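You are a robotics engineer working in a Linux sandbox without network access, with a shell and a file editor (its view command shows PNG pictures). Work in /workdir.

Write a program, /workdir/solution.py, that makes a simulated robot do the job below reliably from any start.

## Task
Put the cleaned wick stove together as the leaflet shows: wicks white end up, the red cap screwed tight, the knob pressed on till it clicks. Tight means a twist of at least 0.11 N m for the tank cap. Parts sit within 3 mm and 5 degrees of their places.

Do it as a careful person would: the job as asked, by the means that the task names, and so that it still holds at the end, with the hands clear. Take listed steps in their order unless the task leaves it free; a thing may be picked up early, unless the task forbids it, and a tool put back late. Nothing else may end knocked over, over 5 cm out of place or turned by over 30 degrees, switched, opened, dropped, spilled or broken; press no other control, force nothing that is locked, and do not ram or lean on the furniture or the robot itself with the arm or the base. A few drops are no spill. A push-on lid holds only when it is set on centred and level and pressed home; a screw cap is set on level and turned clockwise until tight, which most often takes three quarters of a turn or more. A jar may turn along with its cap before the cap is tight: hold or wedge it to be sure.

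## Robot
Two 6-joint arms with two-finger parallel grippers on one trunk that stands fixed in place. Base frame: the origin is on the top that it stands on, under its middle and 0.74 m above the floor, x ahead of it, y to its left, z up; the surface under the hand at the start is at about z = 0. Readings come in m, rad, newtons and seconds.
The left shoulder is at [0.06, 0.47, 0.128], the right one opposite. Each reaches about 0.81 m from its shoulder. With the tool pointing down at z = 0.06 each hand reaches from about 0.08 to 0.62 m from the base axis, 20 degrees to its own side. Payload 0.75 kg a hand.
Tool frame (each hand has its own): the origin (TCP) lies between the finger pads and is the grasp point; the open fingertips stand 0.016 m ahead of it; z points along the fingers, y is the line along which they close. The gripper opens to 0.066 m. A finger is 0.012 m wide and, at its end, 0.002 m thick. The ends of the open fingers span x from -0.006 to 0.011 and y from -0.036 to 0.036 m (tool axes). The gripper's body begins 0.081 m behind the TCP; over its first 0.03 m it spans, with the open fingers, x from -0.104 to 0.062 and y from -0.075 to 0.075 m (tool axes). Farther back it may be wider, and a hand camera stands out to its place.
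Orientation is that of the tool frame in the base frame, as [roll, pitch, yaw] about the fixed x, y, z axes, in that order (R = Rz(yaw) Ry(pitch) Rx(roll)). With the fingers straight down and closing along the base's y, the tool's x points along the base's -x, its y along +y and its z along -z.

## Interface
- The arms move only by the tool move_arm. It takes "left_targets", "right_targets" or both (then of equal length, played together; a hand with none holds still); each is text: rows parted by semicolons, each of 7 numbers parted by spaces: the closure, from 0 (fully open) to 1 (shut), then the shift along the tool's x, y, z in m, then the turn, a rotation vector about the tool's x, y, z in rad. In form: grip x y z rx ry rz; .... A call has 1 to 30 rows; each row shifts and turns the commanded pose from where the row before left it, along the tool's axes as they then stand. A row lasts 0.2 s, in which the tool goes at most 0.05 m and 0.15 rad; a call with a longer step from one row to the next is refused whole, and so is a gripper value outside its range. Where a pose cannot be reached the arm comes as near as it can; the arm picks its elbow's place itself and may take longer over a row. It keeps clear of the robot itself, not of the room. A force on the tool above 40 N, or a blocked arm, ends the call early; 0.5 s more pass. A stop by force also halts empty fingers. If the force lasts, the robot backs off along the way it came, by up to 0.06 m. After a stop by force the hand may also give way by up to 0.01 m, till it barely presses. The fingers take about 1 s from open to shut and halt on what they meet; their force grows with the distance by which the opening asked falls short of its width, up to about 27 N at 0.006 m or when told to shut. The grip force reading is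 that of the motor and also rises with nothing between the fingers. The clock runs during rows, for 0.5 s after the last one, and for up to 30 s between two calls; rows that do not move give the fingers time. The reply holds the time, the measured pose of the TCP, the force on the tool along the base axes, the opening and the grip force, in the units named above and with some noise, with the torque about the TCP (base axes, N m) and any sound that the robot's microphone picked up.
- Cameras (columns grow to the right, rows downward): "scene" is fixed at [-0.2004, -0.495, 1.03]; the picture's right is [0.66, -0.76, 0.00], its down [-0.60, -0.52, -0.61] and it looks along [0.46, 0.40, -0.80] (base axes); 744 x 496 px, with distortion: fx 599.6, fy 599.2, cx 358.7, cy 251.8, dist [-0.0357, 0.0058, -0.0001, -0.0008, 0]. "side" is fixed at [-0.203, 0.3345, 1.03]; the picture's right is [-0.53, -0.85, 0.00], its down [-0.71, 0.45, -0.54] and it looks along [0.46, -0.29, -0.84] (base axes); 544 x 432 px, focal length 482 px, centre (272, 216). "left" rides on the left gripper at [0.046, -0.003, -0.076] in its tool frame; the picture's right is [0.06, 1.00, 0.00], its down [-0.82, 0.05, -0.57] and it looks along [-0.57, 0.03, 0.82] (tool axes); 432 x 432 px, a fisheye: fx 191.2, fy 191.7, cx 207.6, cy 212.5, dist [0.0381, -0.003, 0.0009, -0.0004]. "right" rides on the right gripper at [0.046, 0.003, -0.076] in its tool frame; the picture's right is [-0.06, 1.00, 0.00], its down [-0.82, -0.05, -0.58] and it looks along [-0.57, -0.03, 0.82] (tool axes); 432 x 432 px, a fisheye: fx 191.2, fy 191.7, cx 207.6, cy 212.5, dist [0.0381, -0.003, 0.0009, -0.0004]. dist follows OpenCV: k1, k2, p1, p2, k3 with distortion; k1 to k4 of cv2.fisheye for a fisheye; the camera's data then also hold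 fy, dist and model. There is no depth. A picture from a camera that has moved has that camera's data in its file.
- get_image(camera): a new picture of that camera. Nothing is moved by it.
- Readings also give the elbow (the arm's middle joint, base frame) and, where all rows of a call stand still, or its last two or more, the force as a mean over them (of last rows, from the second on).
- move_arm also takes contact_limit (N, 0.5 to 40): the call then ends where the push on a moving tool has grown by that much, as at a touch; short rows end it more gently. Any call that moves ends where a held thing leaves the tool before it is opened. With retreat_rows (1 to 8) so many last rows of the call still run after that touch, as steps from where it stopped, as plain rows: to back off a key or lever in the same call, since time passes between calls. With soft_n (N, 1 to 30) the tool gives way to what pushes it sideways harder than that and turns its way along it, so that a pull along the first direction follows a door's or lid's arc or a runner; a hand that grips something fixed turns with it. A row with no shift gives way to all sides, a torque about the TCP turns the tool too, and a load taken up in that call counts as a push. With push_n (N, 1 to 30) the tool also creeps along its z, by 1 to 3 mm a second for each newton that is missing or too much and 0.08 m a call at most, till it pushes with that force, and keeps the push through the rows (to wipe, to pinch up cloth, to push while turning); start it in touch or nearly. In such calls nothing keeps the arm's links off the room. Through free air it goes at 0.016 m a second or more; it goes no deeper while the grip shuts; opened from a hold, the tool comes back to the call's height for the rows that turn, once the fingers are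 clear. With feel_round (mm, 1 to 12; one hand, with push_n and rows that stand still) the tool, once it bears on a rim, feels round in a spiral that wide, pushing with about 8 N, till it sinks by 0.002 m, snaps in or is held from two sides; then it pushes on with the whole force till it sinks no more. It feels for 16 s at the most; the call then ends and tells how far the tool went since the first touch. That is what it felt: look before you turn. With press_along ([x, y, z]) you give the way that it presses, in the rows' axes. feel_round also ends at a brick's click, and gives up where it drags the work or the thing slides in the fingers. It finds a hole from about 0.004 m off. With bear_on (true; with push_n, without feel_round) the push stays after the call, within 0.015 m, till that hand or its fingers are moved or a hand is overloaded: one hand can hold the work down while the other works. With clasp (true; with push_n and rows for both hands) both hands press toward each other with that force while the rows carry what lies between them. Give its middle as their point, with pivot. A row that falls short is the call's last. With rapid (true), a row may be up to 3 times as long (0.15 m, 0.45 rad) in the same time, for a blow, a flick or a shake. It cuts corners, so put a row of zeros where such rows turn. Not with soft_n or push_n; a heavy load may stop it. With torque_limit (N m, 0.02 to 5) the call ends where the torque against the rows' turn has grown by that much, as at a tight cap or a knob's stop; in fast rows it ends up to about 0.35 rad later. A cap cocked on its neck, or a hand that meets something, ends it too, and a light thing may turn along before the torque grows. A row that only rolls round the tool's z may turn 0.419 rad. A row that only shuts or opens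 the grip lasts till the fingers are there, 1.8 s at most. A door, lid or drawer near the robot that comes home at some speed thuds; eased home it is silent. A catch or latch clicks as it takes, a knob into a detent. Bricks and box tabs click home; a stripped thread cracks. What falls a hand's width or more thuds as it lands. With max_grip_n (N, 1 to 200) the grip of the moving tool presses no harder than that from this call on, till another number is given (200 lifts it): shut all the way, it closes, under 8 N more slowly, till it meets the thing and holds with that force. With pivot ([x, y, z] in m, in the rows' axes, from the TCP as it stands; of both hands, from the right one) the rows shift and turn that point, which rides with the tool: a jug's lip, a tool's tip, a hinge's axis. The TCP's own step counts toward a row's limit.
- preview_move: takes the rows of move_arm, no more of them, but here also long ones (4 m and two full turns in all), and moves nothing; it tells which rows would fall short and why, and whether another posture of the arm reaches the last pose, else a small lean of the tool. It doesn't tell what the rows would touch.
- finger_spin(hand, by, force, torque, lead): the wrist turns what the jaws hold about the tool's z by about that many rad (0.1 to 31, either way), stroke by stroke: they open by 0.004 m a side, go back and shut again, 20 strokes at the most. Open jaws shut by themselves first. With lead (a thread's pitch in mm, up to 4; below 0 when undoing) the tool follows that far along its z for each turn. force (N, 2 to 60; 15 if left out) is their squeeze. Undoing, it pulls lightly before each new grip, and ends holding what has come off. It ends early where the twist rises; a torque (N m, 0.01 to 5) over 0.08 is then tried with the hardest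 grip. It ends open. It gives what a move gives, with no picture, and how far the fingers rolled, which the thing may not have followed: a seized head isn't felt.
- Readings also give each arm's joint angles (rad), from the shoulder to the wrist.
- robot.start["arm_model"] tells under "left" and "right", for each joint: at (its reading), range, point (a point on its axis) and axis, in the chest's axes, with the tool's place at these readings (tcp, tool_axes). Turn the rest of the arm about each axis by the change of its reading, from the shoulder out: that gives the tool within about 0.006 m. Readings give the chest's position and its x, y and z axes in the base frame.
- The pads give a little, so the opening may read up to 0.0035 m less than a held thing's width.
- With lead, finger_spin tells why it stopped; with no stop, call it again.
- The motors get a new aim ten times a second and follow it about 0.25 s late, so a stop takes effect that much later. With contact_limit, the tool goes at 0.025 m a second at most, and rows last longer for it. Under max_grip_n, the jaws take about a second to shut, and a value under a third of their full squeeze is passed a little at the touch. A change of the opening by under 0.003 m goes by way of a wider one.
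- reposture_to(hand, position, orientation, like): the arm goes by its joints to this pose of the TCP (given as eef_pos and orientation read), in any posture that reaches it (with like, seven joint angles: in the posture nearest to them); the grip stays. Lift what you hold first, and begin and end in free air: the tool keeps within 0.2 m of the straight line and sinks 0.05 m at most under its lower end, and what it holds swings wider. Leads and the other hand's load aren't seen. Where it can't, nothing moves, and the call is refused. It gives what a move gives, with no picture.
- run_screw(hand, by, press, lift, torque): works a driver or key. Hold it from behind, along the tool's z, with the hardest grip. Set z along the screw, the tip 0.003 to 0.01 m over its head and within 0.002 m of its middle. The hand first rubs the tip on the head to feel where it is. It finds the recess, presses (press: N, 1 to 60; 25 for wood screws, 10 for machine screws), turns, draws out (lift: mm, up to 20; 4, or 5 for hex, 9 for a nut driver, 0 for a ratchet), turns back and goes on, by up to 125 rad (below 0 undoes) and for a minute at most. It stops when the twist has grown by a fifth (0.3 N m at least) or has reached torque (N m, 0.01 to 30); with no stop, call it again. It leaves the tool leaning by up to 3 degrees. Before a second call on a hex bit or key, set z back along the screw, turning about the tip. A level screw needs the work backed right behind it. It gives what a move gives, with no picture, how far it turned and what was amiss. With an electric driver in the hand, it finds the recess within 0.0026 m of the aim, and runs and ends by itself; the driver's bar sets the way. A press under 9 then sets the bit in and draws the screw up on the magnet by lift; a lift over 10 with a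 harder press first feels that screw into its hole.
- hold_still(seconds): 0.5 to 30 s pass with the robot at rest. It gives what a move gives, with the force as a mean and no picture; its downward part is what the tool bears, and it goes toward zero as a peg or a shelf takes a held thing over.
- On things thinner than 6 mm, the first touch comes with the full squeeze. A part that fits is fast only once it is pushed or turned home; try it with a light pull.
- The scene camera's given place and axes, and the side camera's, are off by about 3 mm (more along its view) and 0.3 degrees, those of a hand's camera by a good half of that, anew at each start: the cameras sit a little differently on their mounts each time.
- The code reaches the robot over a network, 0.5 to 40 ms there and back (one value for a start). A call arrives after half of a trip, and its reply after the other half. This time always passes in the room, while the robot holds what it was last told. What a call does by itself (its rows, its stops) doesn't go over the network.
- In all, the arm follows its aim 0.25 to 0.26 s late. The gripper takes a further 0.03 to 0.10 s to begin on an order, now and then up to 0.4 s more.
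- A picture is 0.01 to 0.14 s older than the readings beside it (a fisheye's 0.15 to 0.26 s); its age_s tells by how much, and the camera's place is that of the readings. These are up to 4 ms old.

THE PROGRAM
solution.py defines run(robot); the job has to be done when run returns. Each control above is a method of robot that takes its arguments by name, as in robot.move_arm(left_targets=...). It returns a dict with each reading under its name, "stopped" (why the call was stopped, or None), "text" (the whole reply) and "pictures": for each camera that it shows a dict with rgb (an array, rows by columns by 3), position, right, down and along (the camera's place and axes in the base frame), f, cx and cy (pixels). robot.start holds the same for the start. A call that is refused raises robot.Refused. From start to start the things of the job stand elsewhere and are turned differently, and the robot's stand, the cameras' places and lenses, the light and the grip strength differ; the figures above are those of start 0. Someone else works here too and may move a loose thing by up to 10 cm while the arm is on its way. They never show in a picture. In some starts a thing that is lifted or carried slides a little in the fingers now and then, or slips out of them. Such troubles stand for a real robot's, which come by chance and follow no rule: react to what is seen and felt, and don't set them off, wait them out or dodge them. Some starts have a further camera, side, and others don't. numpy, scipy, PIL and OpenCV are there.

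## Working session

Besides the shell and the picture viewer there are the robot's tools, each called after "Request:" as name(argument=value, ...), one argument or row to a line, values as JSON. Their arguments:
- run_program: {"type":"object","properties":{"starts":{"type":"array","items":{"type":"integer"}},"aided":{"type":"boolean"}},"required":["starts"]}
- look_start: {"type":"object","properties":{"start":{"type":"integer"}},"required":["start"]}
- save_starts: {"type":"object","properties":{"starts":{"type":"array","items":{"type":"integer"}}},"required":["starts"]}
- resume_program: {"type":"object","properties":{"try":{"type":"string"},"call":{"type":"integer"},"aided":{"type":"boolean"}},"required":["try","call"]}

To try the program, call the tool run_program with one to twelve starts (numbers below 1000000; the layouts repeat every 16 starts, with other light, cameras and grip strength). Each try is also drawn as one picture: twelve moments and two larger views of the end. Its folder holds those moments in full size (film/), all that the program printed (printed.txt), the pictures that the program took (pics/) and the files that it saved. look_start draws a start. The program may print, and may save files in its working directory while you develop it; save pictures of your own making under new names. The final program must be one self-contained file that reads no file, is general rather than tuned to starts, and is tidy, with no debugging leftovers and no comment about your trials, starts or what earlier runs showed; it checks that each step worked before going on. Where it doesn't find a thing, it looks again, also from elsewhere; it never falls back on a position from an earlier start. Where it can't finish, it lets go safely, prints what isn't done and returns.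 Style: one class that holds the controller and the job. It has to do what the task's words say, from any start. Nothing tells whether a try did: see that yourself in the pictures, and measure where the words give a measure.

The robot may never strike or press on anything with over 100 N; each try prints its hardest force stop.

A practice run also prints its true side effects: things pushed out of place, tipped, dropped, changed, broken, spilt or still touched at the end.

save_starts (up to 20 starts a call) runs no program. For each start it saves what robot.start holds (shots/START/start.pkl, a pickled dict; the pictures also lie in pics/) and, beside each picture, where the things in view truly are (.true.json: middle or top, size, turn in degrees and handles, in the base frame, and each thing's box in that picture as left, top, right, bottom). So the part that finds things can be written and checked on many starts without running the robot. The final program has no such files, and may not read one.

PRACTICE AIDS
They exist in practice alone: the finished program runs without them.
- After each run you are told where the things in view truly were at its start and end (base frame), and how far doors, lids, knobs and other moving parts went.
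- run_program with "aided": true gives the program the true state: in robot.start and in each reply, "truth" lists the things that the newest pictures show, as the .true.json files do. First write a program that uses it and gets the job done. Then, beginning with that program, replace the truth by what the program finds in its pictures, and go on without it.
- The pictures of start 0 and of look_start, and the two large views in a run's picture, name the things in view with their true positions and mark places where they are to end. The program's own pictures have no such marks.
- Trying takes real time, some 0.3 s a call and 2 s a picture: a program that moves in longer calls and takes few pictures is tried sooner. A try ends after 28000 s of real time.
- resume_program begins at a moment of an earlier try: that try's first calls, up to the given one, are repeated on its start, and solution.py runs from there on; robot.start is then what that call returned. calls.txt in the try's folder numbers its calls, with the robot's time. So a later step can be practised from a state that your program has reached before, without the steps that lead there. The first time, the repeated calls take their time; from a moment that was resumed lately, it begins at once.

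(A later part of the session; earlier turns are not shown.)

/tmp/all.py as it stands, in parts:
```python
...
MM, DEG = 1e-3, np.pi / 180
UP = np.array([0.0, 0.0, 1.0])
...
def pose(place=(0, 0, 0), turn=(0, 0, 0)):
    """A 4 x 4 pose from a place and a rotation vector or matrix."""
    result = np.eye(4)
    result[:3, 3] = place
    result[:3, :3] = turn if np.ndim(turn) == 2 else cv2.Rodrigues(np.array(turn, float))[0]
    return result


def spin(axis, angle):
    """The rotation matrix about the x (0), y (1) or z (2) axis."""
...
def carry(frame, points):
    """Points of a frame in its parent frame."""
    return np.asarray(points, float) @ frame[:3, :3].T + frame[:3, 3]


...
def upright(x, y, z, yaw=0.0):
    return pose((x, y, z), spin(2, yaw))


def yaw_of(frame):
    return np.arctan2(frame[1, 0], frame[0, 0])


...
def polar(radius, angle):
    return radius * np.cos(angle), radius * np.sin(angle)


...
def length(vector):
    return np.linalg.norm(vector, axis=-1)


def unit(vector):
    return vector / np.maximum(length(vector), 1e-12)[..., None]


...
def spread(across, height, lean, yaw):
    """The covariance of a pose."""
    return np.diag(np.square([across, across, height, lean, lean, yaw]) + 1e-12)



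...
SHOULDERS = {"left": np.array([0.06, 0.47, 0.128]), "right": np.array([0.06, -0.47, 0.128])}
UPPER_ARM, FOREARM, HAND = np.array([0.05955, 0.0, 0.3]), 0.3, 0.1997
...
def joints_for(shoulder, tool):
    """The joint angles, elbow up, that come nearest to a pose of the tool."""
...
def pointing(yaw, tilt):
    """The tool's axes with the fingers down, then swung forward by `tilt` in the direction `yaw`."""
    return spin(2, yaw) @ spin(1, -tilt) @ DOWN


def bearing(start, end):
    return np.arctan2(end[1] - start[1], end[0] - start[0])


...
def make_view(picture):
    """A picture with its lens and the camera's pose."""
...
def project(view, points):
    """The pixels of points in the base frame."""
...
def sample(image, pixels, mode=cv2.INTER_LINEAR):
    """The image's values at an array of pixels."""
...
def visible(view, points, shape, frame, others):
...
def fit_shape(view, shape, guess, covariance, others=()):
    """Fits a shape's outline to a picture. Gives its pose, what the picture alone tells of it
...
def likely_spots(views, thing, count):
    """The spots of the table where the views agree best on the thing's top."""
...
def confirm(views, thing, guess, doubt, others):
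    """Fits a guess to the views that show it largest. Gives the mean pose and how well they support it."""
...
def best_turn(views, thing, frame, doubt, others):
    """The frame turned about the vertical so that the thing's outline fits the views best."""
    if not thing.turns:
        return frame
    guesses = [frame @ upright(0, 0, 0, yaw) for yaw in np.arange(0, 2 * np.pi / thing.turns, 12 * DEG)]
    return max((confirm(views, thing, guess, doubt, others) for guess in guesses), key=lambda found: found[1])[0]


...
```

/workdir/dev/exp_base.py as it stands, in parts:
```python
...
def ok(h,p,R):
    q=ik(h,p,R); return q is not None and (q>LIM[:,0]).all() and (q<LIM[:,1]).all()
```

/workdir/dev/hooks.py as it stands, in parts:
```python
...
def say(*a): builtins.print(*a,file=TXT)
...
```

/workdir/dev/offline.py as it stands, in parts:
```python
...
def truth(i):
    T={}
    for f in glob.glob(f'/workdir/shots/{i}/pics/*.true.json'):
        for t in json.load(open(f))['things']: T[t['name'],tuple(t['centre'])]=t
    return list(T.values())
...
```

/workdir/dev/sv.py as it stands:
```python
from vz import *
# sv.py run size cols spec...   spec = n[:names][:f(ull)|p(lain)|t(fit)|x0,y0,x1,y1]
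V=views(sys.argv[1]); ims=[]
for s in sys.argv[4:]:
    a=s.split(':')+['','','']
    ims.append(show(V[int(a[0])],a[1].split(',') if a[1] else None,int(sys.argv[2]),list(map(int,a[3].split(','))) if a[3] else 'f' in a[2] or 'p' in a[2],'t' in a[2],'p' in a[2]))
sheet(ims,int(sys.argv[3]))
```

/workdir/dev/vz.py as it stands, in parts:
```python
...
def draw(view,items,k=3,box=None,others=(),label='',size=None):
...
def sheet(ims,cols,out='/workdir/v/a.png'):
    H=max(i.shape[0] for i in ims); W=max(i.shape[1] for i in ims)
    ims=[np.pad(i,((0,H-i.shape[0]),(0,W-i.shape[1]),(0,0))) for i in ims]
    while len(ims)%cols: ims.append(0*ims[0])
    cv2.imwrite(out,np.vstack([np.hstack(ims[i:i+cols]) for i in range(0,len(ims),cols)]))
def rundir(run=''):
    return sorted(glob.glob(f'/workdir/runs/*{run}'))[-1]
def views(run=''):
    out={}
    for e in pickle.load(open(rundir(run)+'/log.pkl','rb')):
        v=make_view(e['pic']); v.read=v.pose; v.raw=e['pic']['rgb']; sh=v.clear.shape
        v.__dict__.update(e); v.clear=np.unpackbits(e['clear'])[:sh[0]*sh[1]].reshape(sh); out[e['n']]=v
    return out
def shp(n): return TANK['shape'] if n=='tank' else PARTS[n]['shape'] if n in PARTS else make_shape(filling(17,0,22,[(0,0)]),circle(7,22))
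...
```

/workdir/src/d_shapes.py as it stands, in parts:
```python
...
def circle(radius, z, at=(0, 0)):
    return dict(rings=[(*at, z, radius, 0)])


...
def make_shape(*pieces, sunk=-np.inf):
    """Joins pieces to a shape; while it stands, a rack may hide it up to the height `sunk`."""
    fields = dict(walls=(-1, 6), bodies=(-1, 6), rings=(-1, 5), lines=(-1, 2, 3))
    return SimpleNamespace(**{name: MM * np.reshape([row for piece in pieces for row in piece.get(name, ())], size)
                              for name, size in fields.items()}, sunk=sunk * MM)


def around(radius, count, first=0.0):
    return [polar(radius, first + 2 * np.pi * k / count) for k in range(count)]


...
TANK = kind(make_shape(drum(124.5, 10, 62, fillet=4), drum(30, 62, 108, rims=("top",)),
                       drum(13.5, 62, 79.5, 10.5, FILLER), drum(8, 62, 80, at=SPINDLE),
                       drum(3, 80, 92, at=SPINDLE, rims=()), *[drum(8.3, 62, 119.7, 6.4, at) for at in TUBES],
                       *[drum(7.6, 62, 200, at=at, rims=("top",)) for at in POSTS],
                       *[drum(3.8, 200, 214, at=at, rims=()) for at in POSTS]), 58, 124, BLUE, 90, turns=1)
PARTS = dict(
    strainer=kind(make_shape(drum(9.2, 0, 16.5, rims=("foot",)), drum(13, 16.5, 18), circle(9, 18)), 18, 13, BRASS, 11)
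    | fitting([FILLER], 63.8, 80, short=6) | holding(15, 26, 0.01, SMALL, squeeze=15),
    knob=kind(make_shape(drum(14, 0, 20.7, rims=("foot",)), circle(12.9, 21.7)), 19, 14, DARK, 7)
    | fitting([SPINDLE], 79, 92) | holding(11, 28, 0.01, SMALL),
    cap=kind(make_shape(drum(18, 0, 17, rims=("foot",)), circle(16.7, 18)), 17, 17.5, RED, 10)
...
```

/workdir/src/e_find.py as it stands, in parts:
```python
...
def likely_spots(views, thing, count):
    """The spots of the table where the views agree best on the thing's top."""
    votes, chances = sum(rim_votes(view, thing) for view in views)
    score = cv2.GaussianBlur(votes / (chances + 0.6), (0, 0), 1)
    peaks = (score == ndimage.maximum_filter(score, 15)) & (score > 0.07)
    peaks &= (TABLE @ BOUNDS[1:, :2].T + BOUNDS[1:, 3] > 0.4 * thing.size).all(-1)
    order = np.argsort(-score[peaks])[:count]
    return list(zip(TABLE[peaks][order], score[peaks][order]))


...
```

```bash
cd /workdir && python3 dev/ev.py 016 800 | sed 's/wi wi wi/wi3/g'
```

```text
016_start11 st kn ca ri [354 UNSEATED wick [1.2 -2.9 -3.0] [-1.7 -3.8 -0.0]] wi3 wi3 wi wi in sp mi [808  stopped in row 8 (right hand): the held thing left the tool] [809 MISHAP the outer slipped out of the fingers] ou st
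016_start12 [111 UNSEATED strainer [1.0 -0.3 2.7] [6.5 9.8 0.0]] [136 slid strainer -1,0,4,-0,7,0] st [199 UNSEATED knob [0.1 -0.6 0.7] [-4.9 -0.3 0.0]] [210   heard: pop] [212 slid knob 0,-0,-1,1,-15,0] [215 slid knob -1,-0,1,1,-9,0] kn ca ri wi wi [531 UNSEATED wick [1.4 -0.9 3.0] [-1.1 0.3 -0.0]] wi3 wi3 in [804 MISHAP the spreader is not where it was] [833 slid spreader 2,-0,5,0,1,0] sp mi ou st
016_start13 st kn ca ri [361 UNSEATED wick [2.5 -3.6 -3.7] [0.5 -1.7 -0.1]] [370 MISHAP the wick is not where it was] [401 slid wick 2,-0,0,-0,13,0] [413 slid wick 2,-0,-1,-0,25,-0] [429 slid wick 3,-0,-4,-1,34,-0] [432 slid wick 3,0,-2,-1,40,-1] [433   left hand out of reach, : row 2 (row 2: the arm can't take that pose from this posture; short by 0.017 m and 0.07 rad)] [436 REF] [436 MISHAP the left hand does not get to its place] [436 worst 2.15] [436 worst 1.02] [437   the left wrist leant on something, up to 8 N] [438   left hand out of reach, : row 5 (row 5: joint 4, 6 at its end (1 is at the shoulder); short by 0.011 m and 0.07 rad)] [439 REF]
016_start14 
016_start15 st kn ca ri wi3 wi3 wi wi in [677 worst 0.63] [689 worst 0.75] [690  stopped in row 10 (right hand): the held thing left the tool heard: thud] [691 MISHAP the spreader slipped out of the fingers] [715 worst 1.05] sp mi ou [834  stopped in row 5 (left hand): the held thing left the tool] [835 reposture_to stopped (left hand): the held thing left the tool] [835 MISHAP the stand slipped out of the fingers] st
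016_start16 [57 MISHAP the strainer is not where it was] st kn ca ri wi3 wi3 wi wi in sp mi ou st
016_start17 [96 UNSEATED strainer [-0.0 1.4 2.6] [-8.4 9.8 -0.0]] [109  stopped in row 4 (right hand): the held thing left the tool] [110 MISHAP the strainer slipped out of the fingers]
016_start18 [67 REF] [67 MISHAP the left hand does not get to its place] st kn [173 MISHAP the cap is not where it was] ca [321   right hand out of reach, : row 1 (row 1: the arm can't take that pose from this posture; short by 0.0 m and 0.052 rad)] [326 worst 0.46] ri wi3 wi3 [632 MISHAP the wick is not where it was] wi [691 MISHAP the wick is not where it was] wi in [783 MISHAP the spreader is not where it was] sp mi ou st
016_start19 st kn ca ri [357 UNSEATED wick [1.6 -2.7 0.2] [-2.1 -1.7 -0.0]] wi3 wi3 wi [682 UNSEATED wick [0.7 -1.9 -3.0] [2.4 -0.0 -0.0]] [698 slid wick -4,-0,4,0,2,0] wi in sp [830 UNSEATED middle [-0.8 5.4 -0.6] [4.5 7.6 -0.2]] mi ou st
016_start20 [58 MISHAP the strainer is not where it was] st kn [174 slid cap 4,1,4,-0,6,-0] [189 slid cap 4,0,5,-1,3,-0] ca [309 worst 0.62] ri wi3 wi3 wi wi in [757 UNSEATED spreader [1.6 1.6 -3.0] [-0.6 -1.8 0.0]] sp mi ou st
016_start22 st kn ca ri wi wi [435 slid wick 3,-1,-1,-0,-6,1] wi [475 slid wick 1,-0,-1,-0,8,0] wi3 wi wi in [720 UNSEATED spreader [1.9 2.3 -2.8] [0.2 -2.7 0.0]] sp [797 UNSEATED middle [-1.3 -1.7 8.2] [6.7 11.2 -0.0]] [801 MISHAP the middle is not where it was]
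016_start24 st kn ca [294  stopped in row 1 (right hand): the held thing left the tool] [295 MISHAP the ring slipped out of the fingers] ri wi3 [511 slid wick -3,1,4,-0,7,0] [517 UNSEATED wick [-0.1 -0.1 -3.1] [0.2 -0.8 -0.0]] [551 slid wick 2,0,-0,-2,12,0] wi3 wi [712 slid wick -2,-0,-2,-1,-6,-0] wi [736 slid inner 0,-0,10,1,0,0] in [793 UNSEATED spreader [1.5 1.6 -2.9] [-0.7 -1.6 -0.0]] sp mi ou st
```

```bash
cd /workdir/dev && cat > t1.py <<'E'
from vz import *
import json
from PIL import Image
tank, doubt = SimpleNamespace(**TANK), spread(6 * MM, 0, 0, 4 * DEG)
ims=[]
for f in sorted(glob.glob('/workdir/runs/016_start14/pics/*s*.png')):
    j=json.load(open(f[:-4]+'.json')); j['rgb']=np.array(Image.open(f).convert('RGB')); v=make_view(j); v.raw=j['rgb']
    o=[]
    for spot,vt in likely_spots([v],tank,2):
        F,s=confirm([v], tank, best_turn([v], tank, upright(*spot, 0), doubt, []), doubt, []); o.append((spot,round(vt,2),round(yaw_of(F)/DEG),round(s,2)))
    F=fit_shape(v,tank.shape,upright(.335,-.075,0),doubt)
    px=project(v,carry(F.pose,[(*at,tank.face) for at in around(tank.patch,16)])); c=np.median(sample(v.rgb,px),0)
    print(f[-14:],o,'true',round(F.support,2),c,v.grain); ims.append(draw(v,[(tank.shape,F.pose)],size=400))
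sheet(ims[:3],3)
E
python3 t1.py
```

```text
/000_scene.png [] true 0.52 [53.55 62.65 68.71] 1.489949
s/000_side.png [] true 0.61 [66.16 83.39 97.08] 1.7420408
/003_scene.png [] true 0.42 [ 51.63  86.81 110.38] 1.4865091
s/004_side.png [] true 0.51 [76.06 88.14 92.41] 1.7283542
/007_scene.png [] true 0.56 [47.44 63.66 63.2 ] 1.4832289
s/008_side.png [] true 0.65 [ 57.91  91.32 118.23] 1.7277987
/012_scene.png [] true 0.38 [53.22 80.18 82.37] 1.4849871
s/013_side.png [] true 0.32 [52.62 77.15 83.13] 1.835857
```

View /workdir/v/a.png

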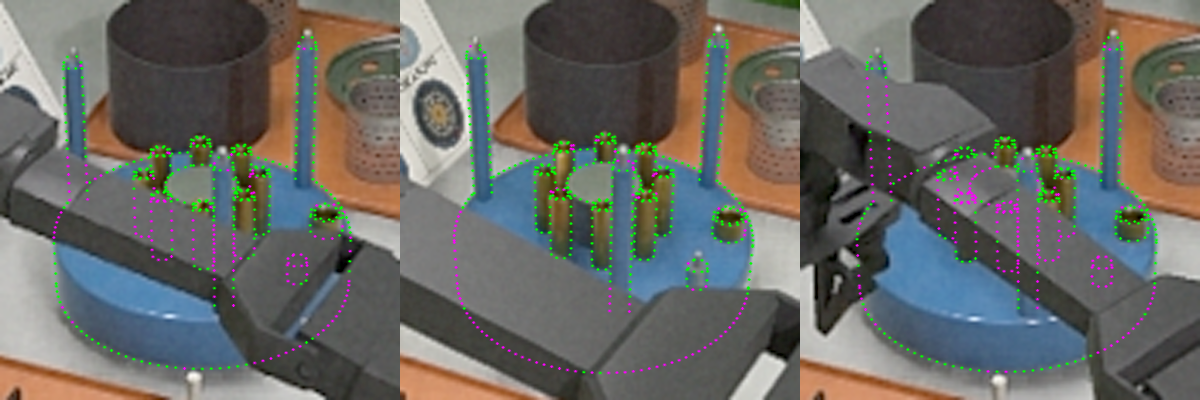

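```bash
cd /workdir/dev && sed -i 's/(score > 0.07)/(score > 0.02)/' ../src/e_find.py && python3 t1.py | cut -c1-150; cat > t2.py <<'E'
from vz import *
import json
C={}
for f in glob.glob('/workdir/runs/01[56]*/pics/000_s*.json')+glob.glob('/workdir/shots/*/pics/000_s*[e].json'):
    j=json.load(open(f))
    if 'position' in j: C[tuple(np.round(j['position'],1))]=f[-10:-5]
print({tuple(map(float,k)):v for k,v in C.items()})
for inward in (.4,-.1,-.4,-.7,.8):
  o=[]
  for c in C:
    c=np.array(c); worst=9
    for n,S in SHOULDERS.items():
        h=inward*bearing(S,(.4,0)); T=pose((*(S[:2]+polar(.27,h)),.27),pointing(h,.2)); q=joints_for(S,T)
        el=S+spin(2,q[0])@spin(1,q[1])@UPPER_ARM; w=carry(T,-HAND*UP)
        P=np.vstack([np.linspace(a,b,10) for a,b in((S,el),(el,w),(w,T[:3,3]))])
        g=c+(P-c)*((.06-c[2])/(P[:,2]-c[2]))[:,None]; worst=min(worst,length(g[:,:2]-(.335,-.075)).min())
    o.append(round(worst,2))
  print(inward,np.array(o))
E
python3 t2.py
```

```text
/000_scene.png [(array([ 0.34, -0.06]), np.float64(0.04), 49, np.float64(0.41)), (array([0.4 , 0.09]), np.float64(0.03), -101, np.float64(0.14))] true
s/000_side.png [(array([ 0.33, -0.07]), np.float64(0.04), 0, np.float64(0.61)), (array([0.38, 0.26]), np.float64(0.03), -60, np.float64(0.15))] true 0
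/003_scene.png [(array([ 0.34, -0.06]), np.float64(0.05), 0, np.float64(0.42)), (array([0.29, 0.01]), np.float64(0.04), 10, np.float64(0.26))] true 0.
s/004_side.png [(array([0.38, 0.26]), np.float64(0.03), -29, np.float64(0.14)), (array([0.38, 0.31]), np.float64(0.03), 32, np.float64(0.13))] true 0.
/007_scene.png [(array([ 0.34, -0.06]), np.float64(0.04), -146, np.float64(0.23)), (array([0.3 , 0.01]), np.float64(0.03), 8, np.float64(0.27))] true 
s/008_side.png [(array([ 0.33, -0.07]), np.float64(0.07), 0, np.float64(0.65)), (array([ 0.38, -0.12]), np.float64(0.03), 75, np.float64(0.32))] true 
/012_scene.png [(array([0.32, 0.01]), np.float64(0.04), -127, np.float64(0.29)), (array([0.37, 0.04]), np.float64(0.04), 96, np.float64(0.34))] true 0
s/013_side.png [(array([ 0.3 , -0.01]), np.float64(0.05), 135, np.float64(0.22)), (array([ 0.33, -0.07]), np.float64(0.04), 48, np.float64(0.27))] tru
{(-0.2, 0.4, 1.0): 'scene', (-0.5, 0.8, 1.6): '_side', (0.2, 0.6, 1.0): 'scene', (-0.1, -0.4, 1.5): '_side', (0.6, 0.8, 1.1): 'scene', (-0.1, 0.1, 1.1): '_side', (-0.1, 0.5, 0.9): 'scene', (0.5, 1.0, 0.8): '_side', (-0.3, 1.4, 1.1): 'scene', (-0.0, 0.8, 0.7): '_side', (-0.5, 0.6, 1.1): 'scene', (0.1, -0.4, 1.2): '_side', (0.7, 0.5, 0.9): 'scene', (-0.1, 0.5, 1.0): '_side', (0.5, 0.7, 0.9): 'scene', (0.0, -0.0, 1.2): '_side', (-0.4, 0.5, 0.7): 'scene', (0.7, 1.0, 0.9): '_side', (-0.4, 0.5, 0.8): 'scene', (-0.9, 0.9, 1.2): '_side', (-0.3, 0.6, 0.7): 'scene', (-0.7, 1.1, 1.0): '_side', (0.5, 1.4, 1.2): '_side', (0.7, 1.1, 0.9): 'scene', (-0.0, 0.6, 1.0): '_side', (-0.2, 0.3, 1.0): '_side', (-0.8, 0.9, 1.1): '_side', (0.6, 0.5, 1.0): 'scene', (-0.1, -0.2, 1.1): '_side', (0.5, 0.6, 0.9): '_side', (0.0, 0.5, 1.0): 'scene', (0.5, 0.7, 1.3): '_side', (0.7, 0.5, 1.0): '_side', (0.7, 0.4, 0.9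): 'scene', (0.0, -0.1, 1.2): '_side', (-0.1, -0.5, 1.0): 'scene', (0.0, 1.2, 1.4): '_side', (0.4, 0.8, 0.7): 'scene', (0.1, -0.4, 1.1): '_side', (-0.2, -0.5, 1.0): 'scene'}
0.4 [0.45 0.37 0.3  0.29 0.32 0.42 0.42 0.18 0.02 0.04 0.43 0.29 0.43 0.42 0.31 0.38 0.5  0.27 0.47 0.38 0.42 0.21 0.14 0.24 0.33 0.48 0.36 0.42 0.35 0.36 0.4  0.35 0.43 0.46 0.36 0.27 0.12 0.16 0.29
 0.29]
-0.1 [0.53 0.44 0.48 0.44 0.44 0.51 0.53 0.24 0.02 0.07 0.47 0.44 0.58 0.54 0.44 0.5  0.51 0.37 0.5  0.34 0.36 0.17 0.17 0.33 0.47 0.52 0.31 0.57 0.49 0.52 0.54 0.49 0.57 0.58 0.5  0.39 0.26 0.23 0.45
 0.38]
-0.4 [0.53 0.45 0.56 0.47 0.54 0.51 0.54 0.33 0.04 0.12 0.44 0.49 0.58 0.54 0.56 0.5  0.48 0.47 0.47 0.32 0.32 0.15 0.25 0.42 0.51 0.52 0.29 0.57 0.49 0.58 0.54 0.55 0.57 0.58 0.5  0.41 0.32 0.35 0.49
 0.39]
-0.7 [0.53 0.42 0.56 0.47 0.58 0.51 0.51 0.46 0.05 0.16 0.41 0.49 0.58 0.53 0.59 0.5  0.45 0.58 0.44 0.3  0.29 0.14 0.34 0.53 0.51 0.52 0.27 0.57 0.49 0.58 0.54 0.55 0.57 0.58 0.5  0.4  0.36 0.51 0.49
 0.37]
0.8 [0.33 0.26 0.19 0.19 0.28 0.31 0.28 0.19 0.04 0.09 0.3  0.19 0.37 0.28 0.27 0.27 0.35 0.26 0.33 0.29 0.28 0.23 0.16 0.24 0.18 0.36 0.28 0.35 0.23 0.3  0.25 0.3  0.36 0.39 0.25 0.14 0.01 0.18 0.18
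 0.16]
```

```bash
cd /workdir/dev && cat > sl.sh <<'E'
#!/bin/bash
# sl.sh run a b : log slice without tank fits
awk -v a=$2 -v b=$3 '/^[0-9]+ /{n=$1} n>=a && n<=b' /workdir/runs/$1/say.txt | grep -v "fit tank\|checkpoint" | sed 's/  */ /g; s/ t=[0-9.]*//' | cut -c1-100
E
chmod +x sl.sh; ./sl.sh 016_start13 355 361; ./sl.sh 016_start19 353 357; ./sl.sh 016_start22 716 720;  python3 sv.py 016_start13 330 4 359:wick:t 361:wick:t; cp ../v/a.png ../v/b.png;  python3 sv.py 016_start22 330 4 718:spreader:t 720:spreader:t 795:middle:t 797:middle:t; cat > cat.py <<'E'
import cv2,numpy as np,sys
I=[cv2.imread(f'/workdir/v/{n}.png') for n in sys.argv[1:]]; w=max(i.shape[1] for i in I)
cv2.imwrite('/workdir/v/a.png',np.vstack([np.pad(i,((0,0),(0,w-i.shape[1]),(0,0))) for i in I]))
E
python3 cat.py b a
```

```text
355 at wick [1.2 -2.3 3.7] [-0.8 -0.3 0.0] F [1.7 -1.6 4.0]
359 look left wick
 fit wick s=0.61 n=45 sh=0.55 chi=1 [0.4 -0.8 -0.3] [-0.2 -0.8 -0.0]
 fit wick s=0.68 n=45 sh=0.56 chi=1 [2.0 -2.8 -0.8] [-1.3 -1.8 0.0]
361 look right wick
 fit wick s=0.44 n=13 sh=0.36 chi=11 [22.6 2.4 -20.9] [5.7 -2.8 0.0]
 fit wick s=0.46 n=17 sh=0.45 chi=5 [5.1 -1.9 -12.2] [5.5 -3.4 0.0]
361 at wick [2.5 -3.6 -3.7] [0.5 -1.7 -0.1] F [-2.8 7.2 -1.9]
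361 UNSEATED wick [2.5 -3.6 -3.7] [0.5 -1.7 -0.1]
361 ===== wick right tilt 0 cost 0.28 [355.6 -124.0 76.3]
361 travel left [195.7 33.7 246.9] 11 poses 0.1s worst 0.06
355 look left wick
 fit wick s=0.61 n=46 sh=0.56 chi=1 [0.5 -0.8 -0.5] [-0.5 -0.7 -0.0]
 fit wick s=0.66 n=45 sh=0.56 chi=1 [1.6 -2.7 -0.4] [-2.1 -1.7 -0.0]
357 look right wick
 fit wick s=0.69 n=19 sh=0.47 chi=0 [3.8 -0.3 -3.1] [-0.1 -0.8 0.0]
 fit wick s=0.71 n=20 sh=0.50 chi=0 [1.8 -1.0 -2.1] [-0.4 -1.1 0.0]
357 at wick [1.6 -2.7 0.2] [-2.1 -1.7 -0.0] F [-3.1 6.8 -2.5]
357 UNSEATED wick [1.6 -2.7 0.2] [-2.1 -1.7 -0.0]
357 ===== wick right tilt 0 cost 0.28 [355.4 -122.0 80.2]
357 travel left [196.1 34.5 246.9] 11 poses 0.1s worst 0.05
718 look left spreader
 fit spreader s=0.68 n=96 sh=0.62 chi=3 [2.5 -1.1 -1.7] [0.8 -0.0 -0.0]
 fit spreader s=0.73 n=81 sh=0.52 chi=2 [3.7 -1.8 -2.3] [1.8 -0.4 -0.0]
720 look right spreader
 fit spreader s=0.53 n=189 sh=0.54 chi=6 [0.5 1.0 -0.8] [0.3 -0.6 -0.0]
 fit spreader s=0.58 n=189 sh=0.54 chi=2 [1.1 2.3 -2.4] [-0.4 -2.7 0.0]
720 at spreader [1.9 2.3 -2.8] [0.2 -2.7 0.0] F [-3.4 -4.8 -3.5]
720 UNSEATED spreader [1.9 2.3 -2.8] [0.2 -2.7 0.0]
720 ===== spreader right tilt 0 cost 0.37 [332.5 -70.6 171.5]
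720 travel right [334.8 -69.7 238.1] 8 poses 0.0s worst 0.00
```

View /workdir/v/a.png

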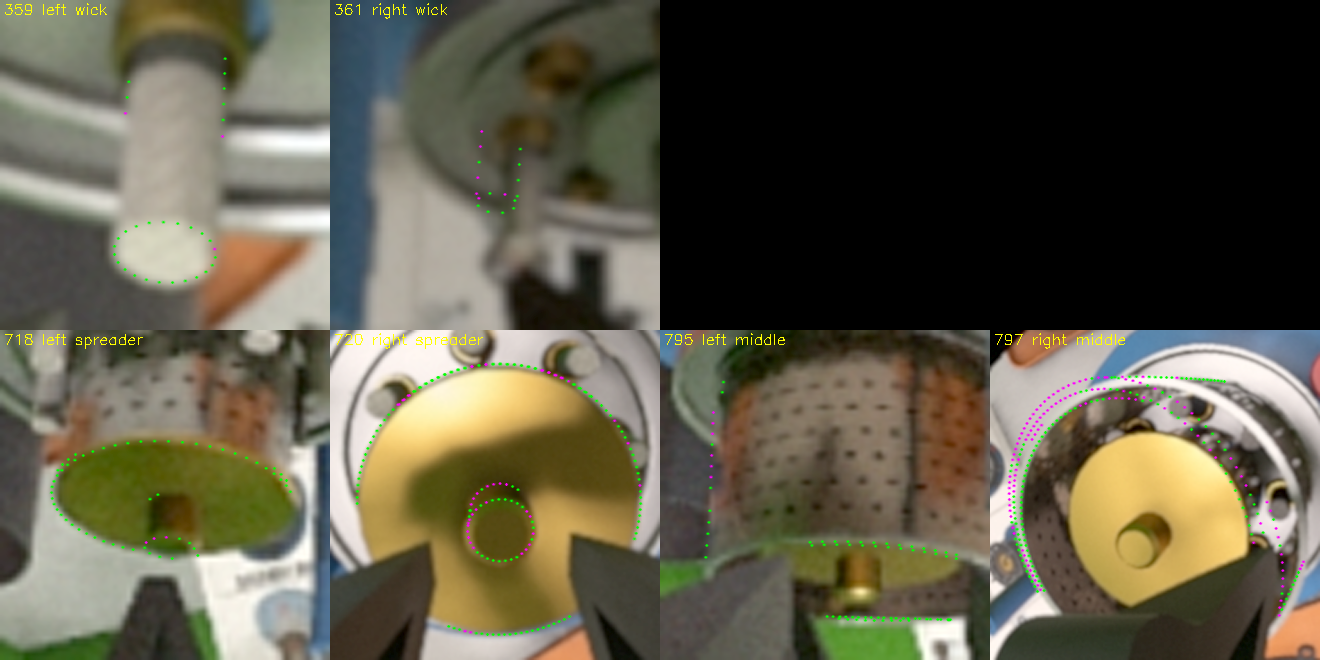

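```bash
cd /workdir/dev && ./sl.sh 016_start17 76 122 | grep -v "fit \|look"; cat > tr.py <<'E'
from vz import *
# tr.py run name a b : true pose of a thing at each look
last=None
for n,v in views(sys.argv[1]).items():
    if int(sys.argv[3])<=n<=int(sys.argv[4]):
        T=v.truth['things'] if isinstance(v.truth,dict) else v.truth
        o=[(t['centre'],t['tilt']) for t in T if sys.argv[2] in t['name'] and (sys.argv[2]!='wick' or t['centre'][2] not in(.038,.114))]
        if o!=last: print(n,o,end='; '); last=o
print()
E
python3 tr.py 016_start17 strainer 76 122; python3 tr.py 016_start15 spreader 670 720;  python3 tr.py 016_start11 outer 795 825; python3 tr.py 016_start15 stand 825 850; python3 sv.py 016_start17 330 4 94:strainer:t 96:strainer:t 116::p 122::p
```

```text
77 inhand strainer w=24.3 s=0.91 [1.9 -0.0 1.0] [0.1 2.6 -0.4]
84 settle 5 . [0.4 -0.4 -1.4] [-0.2 -0.5 -0.6]
87 at strainer [0.3 -0.5 7.9] [-0.3 -0.2 0.1] F [1.2 -10.0 0.9]
88 at strainer [0.0 -0.2 3.5] [-0.2 0.0 0.1] F [-1.8 7.3 0.0]
90 inhand strainer w=24.3 s=0.84 [2.2 -0.1 0.7] [0.3 1.9 -0.3]
90 at strainer [0.2 0.0 3.7] [-0.1 -0.5 0.1] F [-1.8 7.6 -0.5]
96 at strainer [-0.0 1.4 2.6] [-8.4 9.8 -0.0] F [-1.7 7.5 -1.2]
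96 UNSEATED strainer [-0.0 1.4 2.6] [-8.4 9.8 -0.0]
96 ===== strainer right tilt -10 cost 0.34 [243.5 -108.2 66.4]
96 travel left [140.5 34.4 207.2] 33 poses 0.2s worst 0.06
98 travel right [242.8 -100.9 123.3] 38 poses 0.7s worst 0.09
104 settle 1 . [-0.7 0.1 -4.5] [-0.0 1.0 0.5]
107 settle 0 . [0.2 0.5 1.4] [0.2 0.5 1.4]
109 >> move_arm stopped in row 4 (right hand): the held thing left the tool; the commanded pose is n
110 MISHAP the strainer slipped out of the fingers
111 travel left [311.0 370.4 270.0] 17 poses 0.0s worst 0.00
112 travel right [254.6 -87.6 247.1] 14 poses 0.0s worst 0.00
115 travel right [203.4 -40.9 235.2] 8 poses 0.0s worst 0.00
118 travel right [322.6 -101.6 235.2] 16 poses 0.0s worst 0.00
121 travel right [311.0 -370.4 270.0] 12 poses 0.0s worst 0.00
left offsets [0.2 -0.4 0.1 1.1 -0.4 2.3] flex [0.0 1.5 0.6 -7.7 -8.2 0.0] cam [-0.8 -2.2 1.0 1.4 2.3
right offsets [0.2 0.5 -0.3 1.2 -2.1 2.4] flex [0.0 -0.2 -1.0 -14.1 -9.9 -0.6] cam [1.5 -1.0 1.1 0.6
cpu 48.269082358
77 [([0.237, -0.112, 0.094], 1)]; 79 [([0.237, -0.112, 0.094], 2)]; 90 [([0.238, -0.112, 0.077], 2)]; 94 [([0.238, -0.112, 0.073], 0)]; 115 [([0.238, -0.114, 0.073], 0)]; 
670 [([0.078, -0.243, 0.014], 0)]; 689 [([0.08, -0.243, 0.054], 0)]; 696 [([0.07, -0.245, 0.014], 0)]; 715 [([0.07, -0.247, 0.054], 0)]; 718 [([0.336, -0.078, 0.222], 1)]; 
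795 [([0.445, -0.322, 0.054], 0)]; 807 [([0.444, -0.323, 0.09], 1)]; 814 [([0.436, -0.4, 0.054], 0)]; 
825 [([0.41, 0.247, 0.02], 0)]; 840 [([0.407, 0.25, 0.02], 0)]; Traceback (most recent call last):
  File "/workdir/dev/sv.py", line 6, in <module>
    ims.append(show(V[int(a[0])],a[1].split(',') if a[1] else None,int(sys.argv[2]),list(map(int,a[3].split(','))) if a[3] else 'f' in a[2] or 'p' in a[2],'t' in a[2],'p' in a[2]))
                    ~^^^^^^^^^^^
KeyError: 116
```

View /workdir/v/a.png

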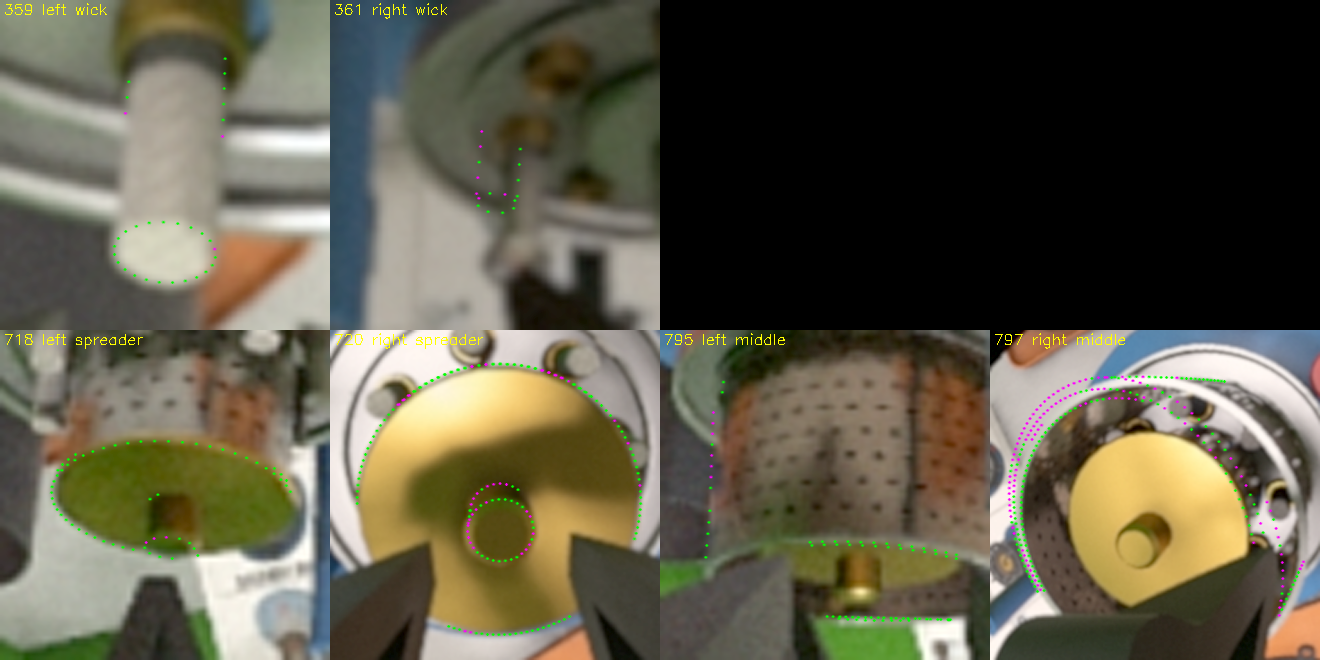

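```bash
cd /workdir/dev && cat > calib.py <<'E'
from vz import *
# support of seated parts' circles as a function of (radius, z), summed over logged views; prints the local peaks
import re
from scipy import ndimage
data={n:[] for n in PARTS}
for r in [11,15,16,18,19,20,24]:
    V=views(f'016_start{r}'); txt=open(rundir(f'016_start{r}')+'/say.txt').read()
    for n,name in re.findall(r'^(\d+) (?:UN)?SEATED (\w+)',txt,re.M):
        for k in (int(n)-2,int(n)):
            v=V[k]; T=dict(v.things)['tank']; me=[(i,f) for i,(m,f) in enumerate(v.things) if m==name and f[2,3]>.05]
            for i,f in me[-1:]:
                S=min(PARTS[name]['seats'],key=lambda S:length((T@S-f)[:3,3])); F=T@S
                if PARTS[name]['turns']: F=upright(*F[:3,3],yaw_of(f))
                data[name].append((v,F,[(shp(m),g) for j,(m,g) in enumerate(v.things) if j!=i]))
ims=[]
for name,(r0,r1,z0,z1) in dict(strainer=(6,17,12,23),knob=(9,18,15,26),cap=(13,22,12,23),wick=(2,9,62,74),inner=(30,42,64,76),spreader=(34,46,3,15),middle=(54,66,79,91),outer=(70,82,94,106)).items():
    R,Z=np.arange(r0,r1,.25),np.arange(z0,z1,.25); tot=np.zeros((len(Z),len(R))); cnt=0; sh=PARTS[name]['shape']
    for v,F,O in data[name][:30]:
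        a=np.linspace(0,2*np.pi,60,endpoint=False); u=np.c_[np.cos(a),np.sin(a),0*a]
        mid=carry(F,u*(r0+r1)/2*MM+UP*(z1-3)*MM); ok=visible(v,mid,make_shape(),F,O)
        if ok.sum()<10: continue
        u=u[ok]; P=carry(F,(u*R[None,:,None,None]+UP*Z[:,None,None,None])*MM); px=project(v,P)
        t=unit(project(v,P+1e-5*(u[:,[1,0,2]]*(-1,1,1))@F[:3,:3].T)-px); nn=t[...,::-1]*(1,-1)
        g=length(sample(v.rgb,px+.5*nn,cv2.INTER_CUBIC)-sample(v.rgb,px-.5*nn,cv2.INTER_CUBIC)); g=g/(g.max((0,1))+5)
        tot+=(g**2).mean(-1); cnt+=1
    tot/=cnt; pk=np.argwhere((tot==ndimage.maximum_filter(tot,7))&(tot>.45*tot.max()))
    print(name,cnt,[(float(R[j]),float(Z[i]),round(float(tot[i,j]),2)) for i,j in pk],'model',(sh.rings[:,[3,2]]/MM).round(1).tolist()[:5])
    im=cv2.applyColorMap(cv2.resize((255*tot[::-1]/tot.max()).astype(np.uint8),None,fx=5,fy=5,interpolation=cv2.INTER_CUBIC),cv2.COLORMAP_JET)
    for r,z in sh.rings[:,[3,2]]/MM: cv2.circle(im,(int((r-r0)*20+2),int((z1-z)*20-2)),4,(255,255,255),2)
    cv2.putText(im,name,(3,14),0,.5,(255,255,255)); ims.append(im)
sheet(ims,4)
E
python3 calib.py
```

```text
strainer 14 [(13.0, 17.5, 0.34), (9.0, 18.5, 0.19), (8.75, 22.75, 0.2)] model [[9.2, 0.0], [13.0, 16.5], [13.0, 18.0], [9.0, 18.0]]
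knob 14 [(13.75, 20.0, 0.39)] model [[14.0, 0.0], [12.9, 21.7]]
cap 14 [(17.25, 17.75, 0.48)] model [[18.0, 0.0], [16.7, 18.0]]
wick 28 [(5.5, 67.25, 0.38)] model [[5.6, 0.0], [5.3, 68.0]]
inner 14 [(41.75, 67.75, 0.19), (34.25, 69.75, 0.38), (37.0, 70.25, 0.25)] model [[37.5, 70.0], [34.1, 70.0]]
spreader 18 [(45.75, 6.5, 0.17), (39.5, 10.25, 0.34), (43.75, 14.5, 0.17), (45.75, 14.75, 0.2)] model [[40.0, 8.5], [40.0, 10.5], [8.1, 10.5], [8.1, 26.5]]
middle 16 [(60.5, 82.25, 0.32), (57.75, 84.75, 0.41), (60.75, 85.5, 0.24)] model [[61.5, 85.0], [58.0, 85.0]]
outer 14 [(77.25, 99.25, 0.41), (74.0, 99.5, 0.38), (70.0, 100.0, 0.29)] model [[77.5, 0.0], [77.5, 100.0], [74.5, 100.0], [74.5, 0.0]]
```

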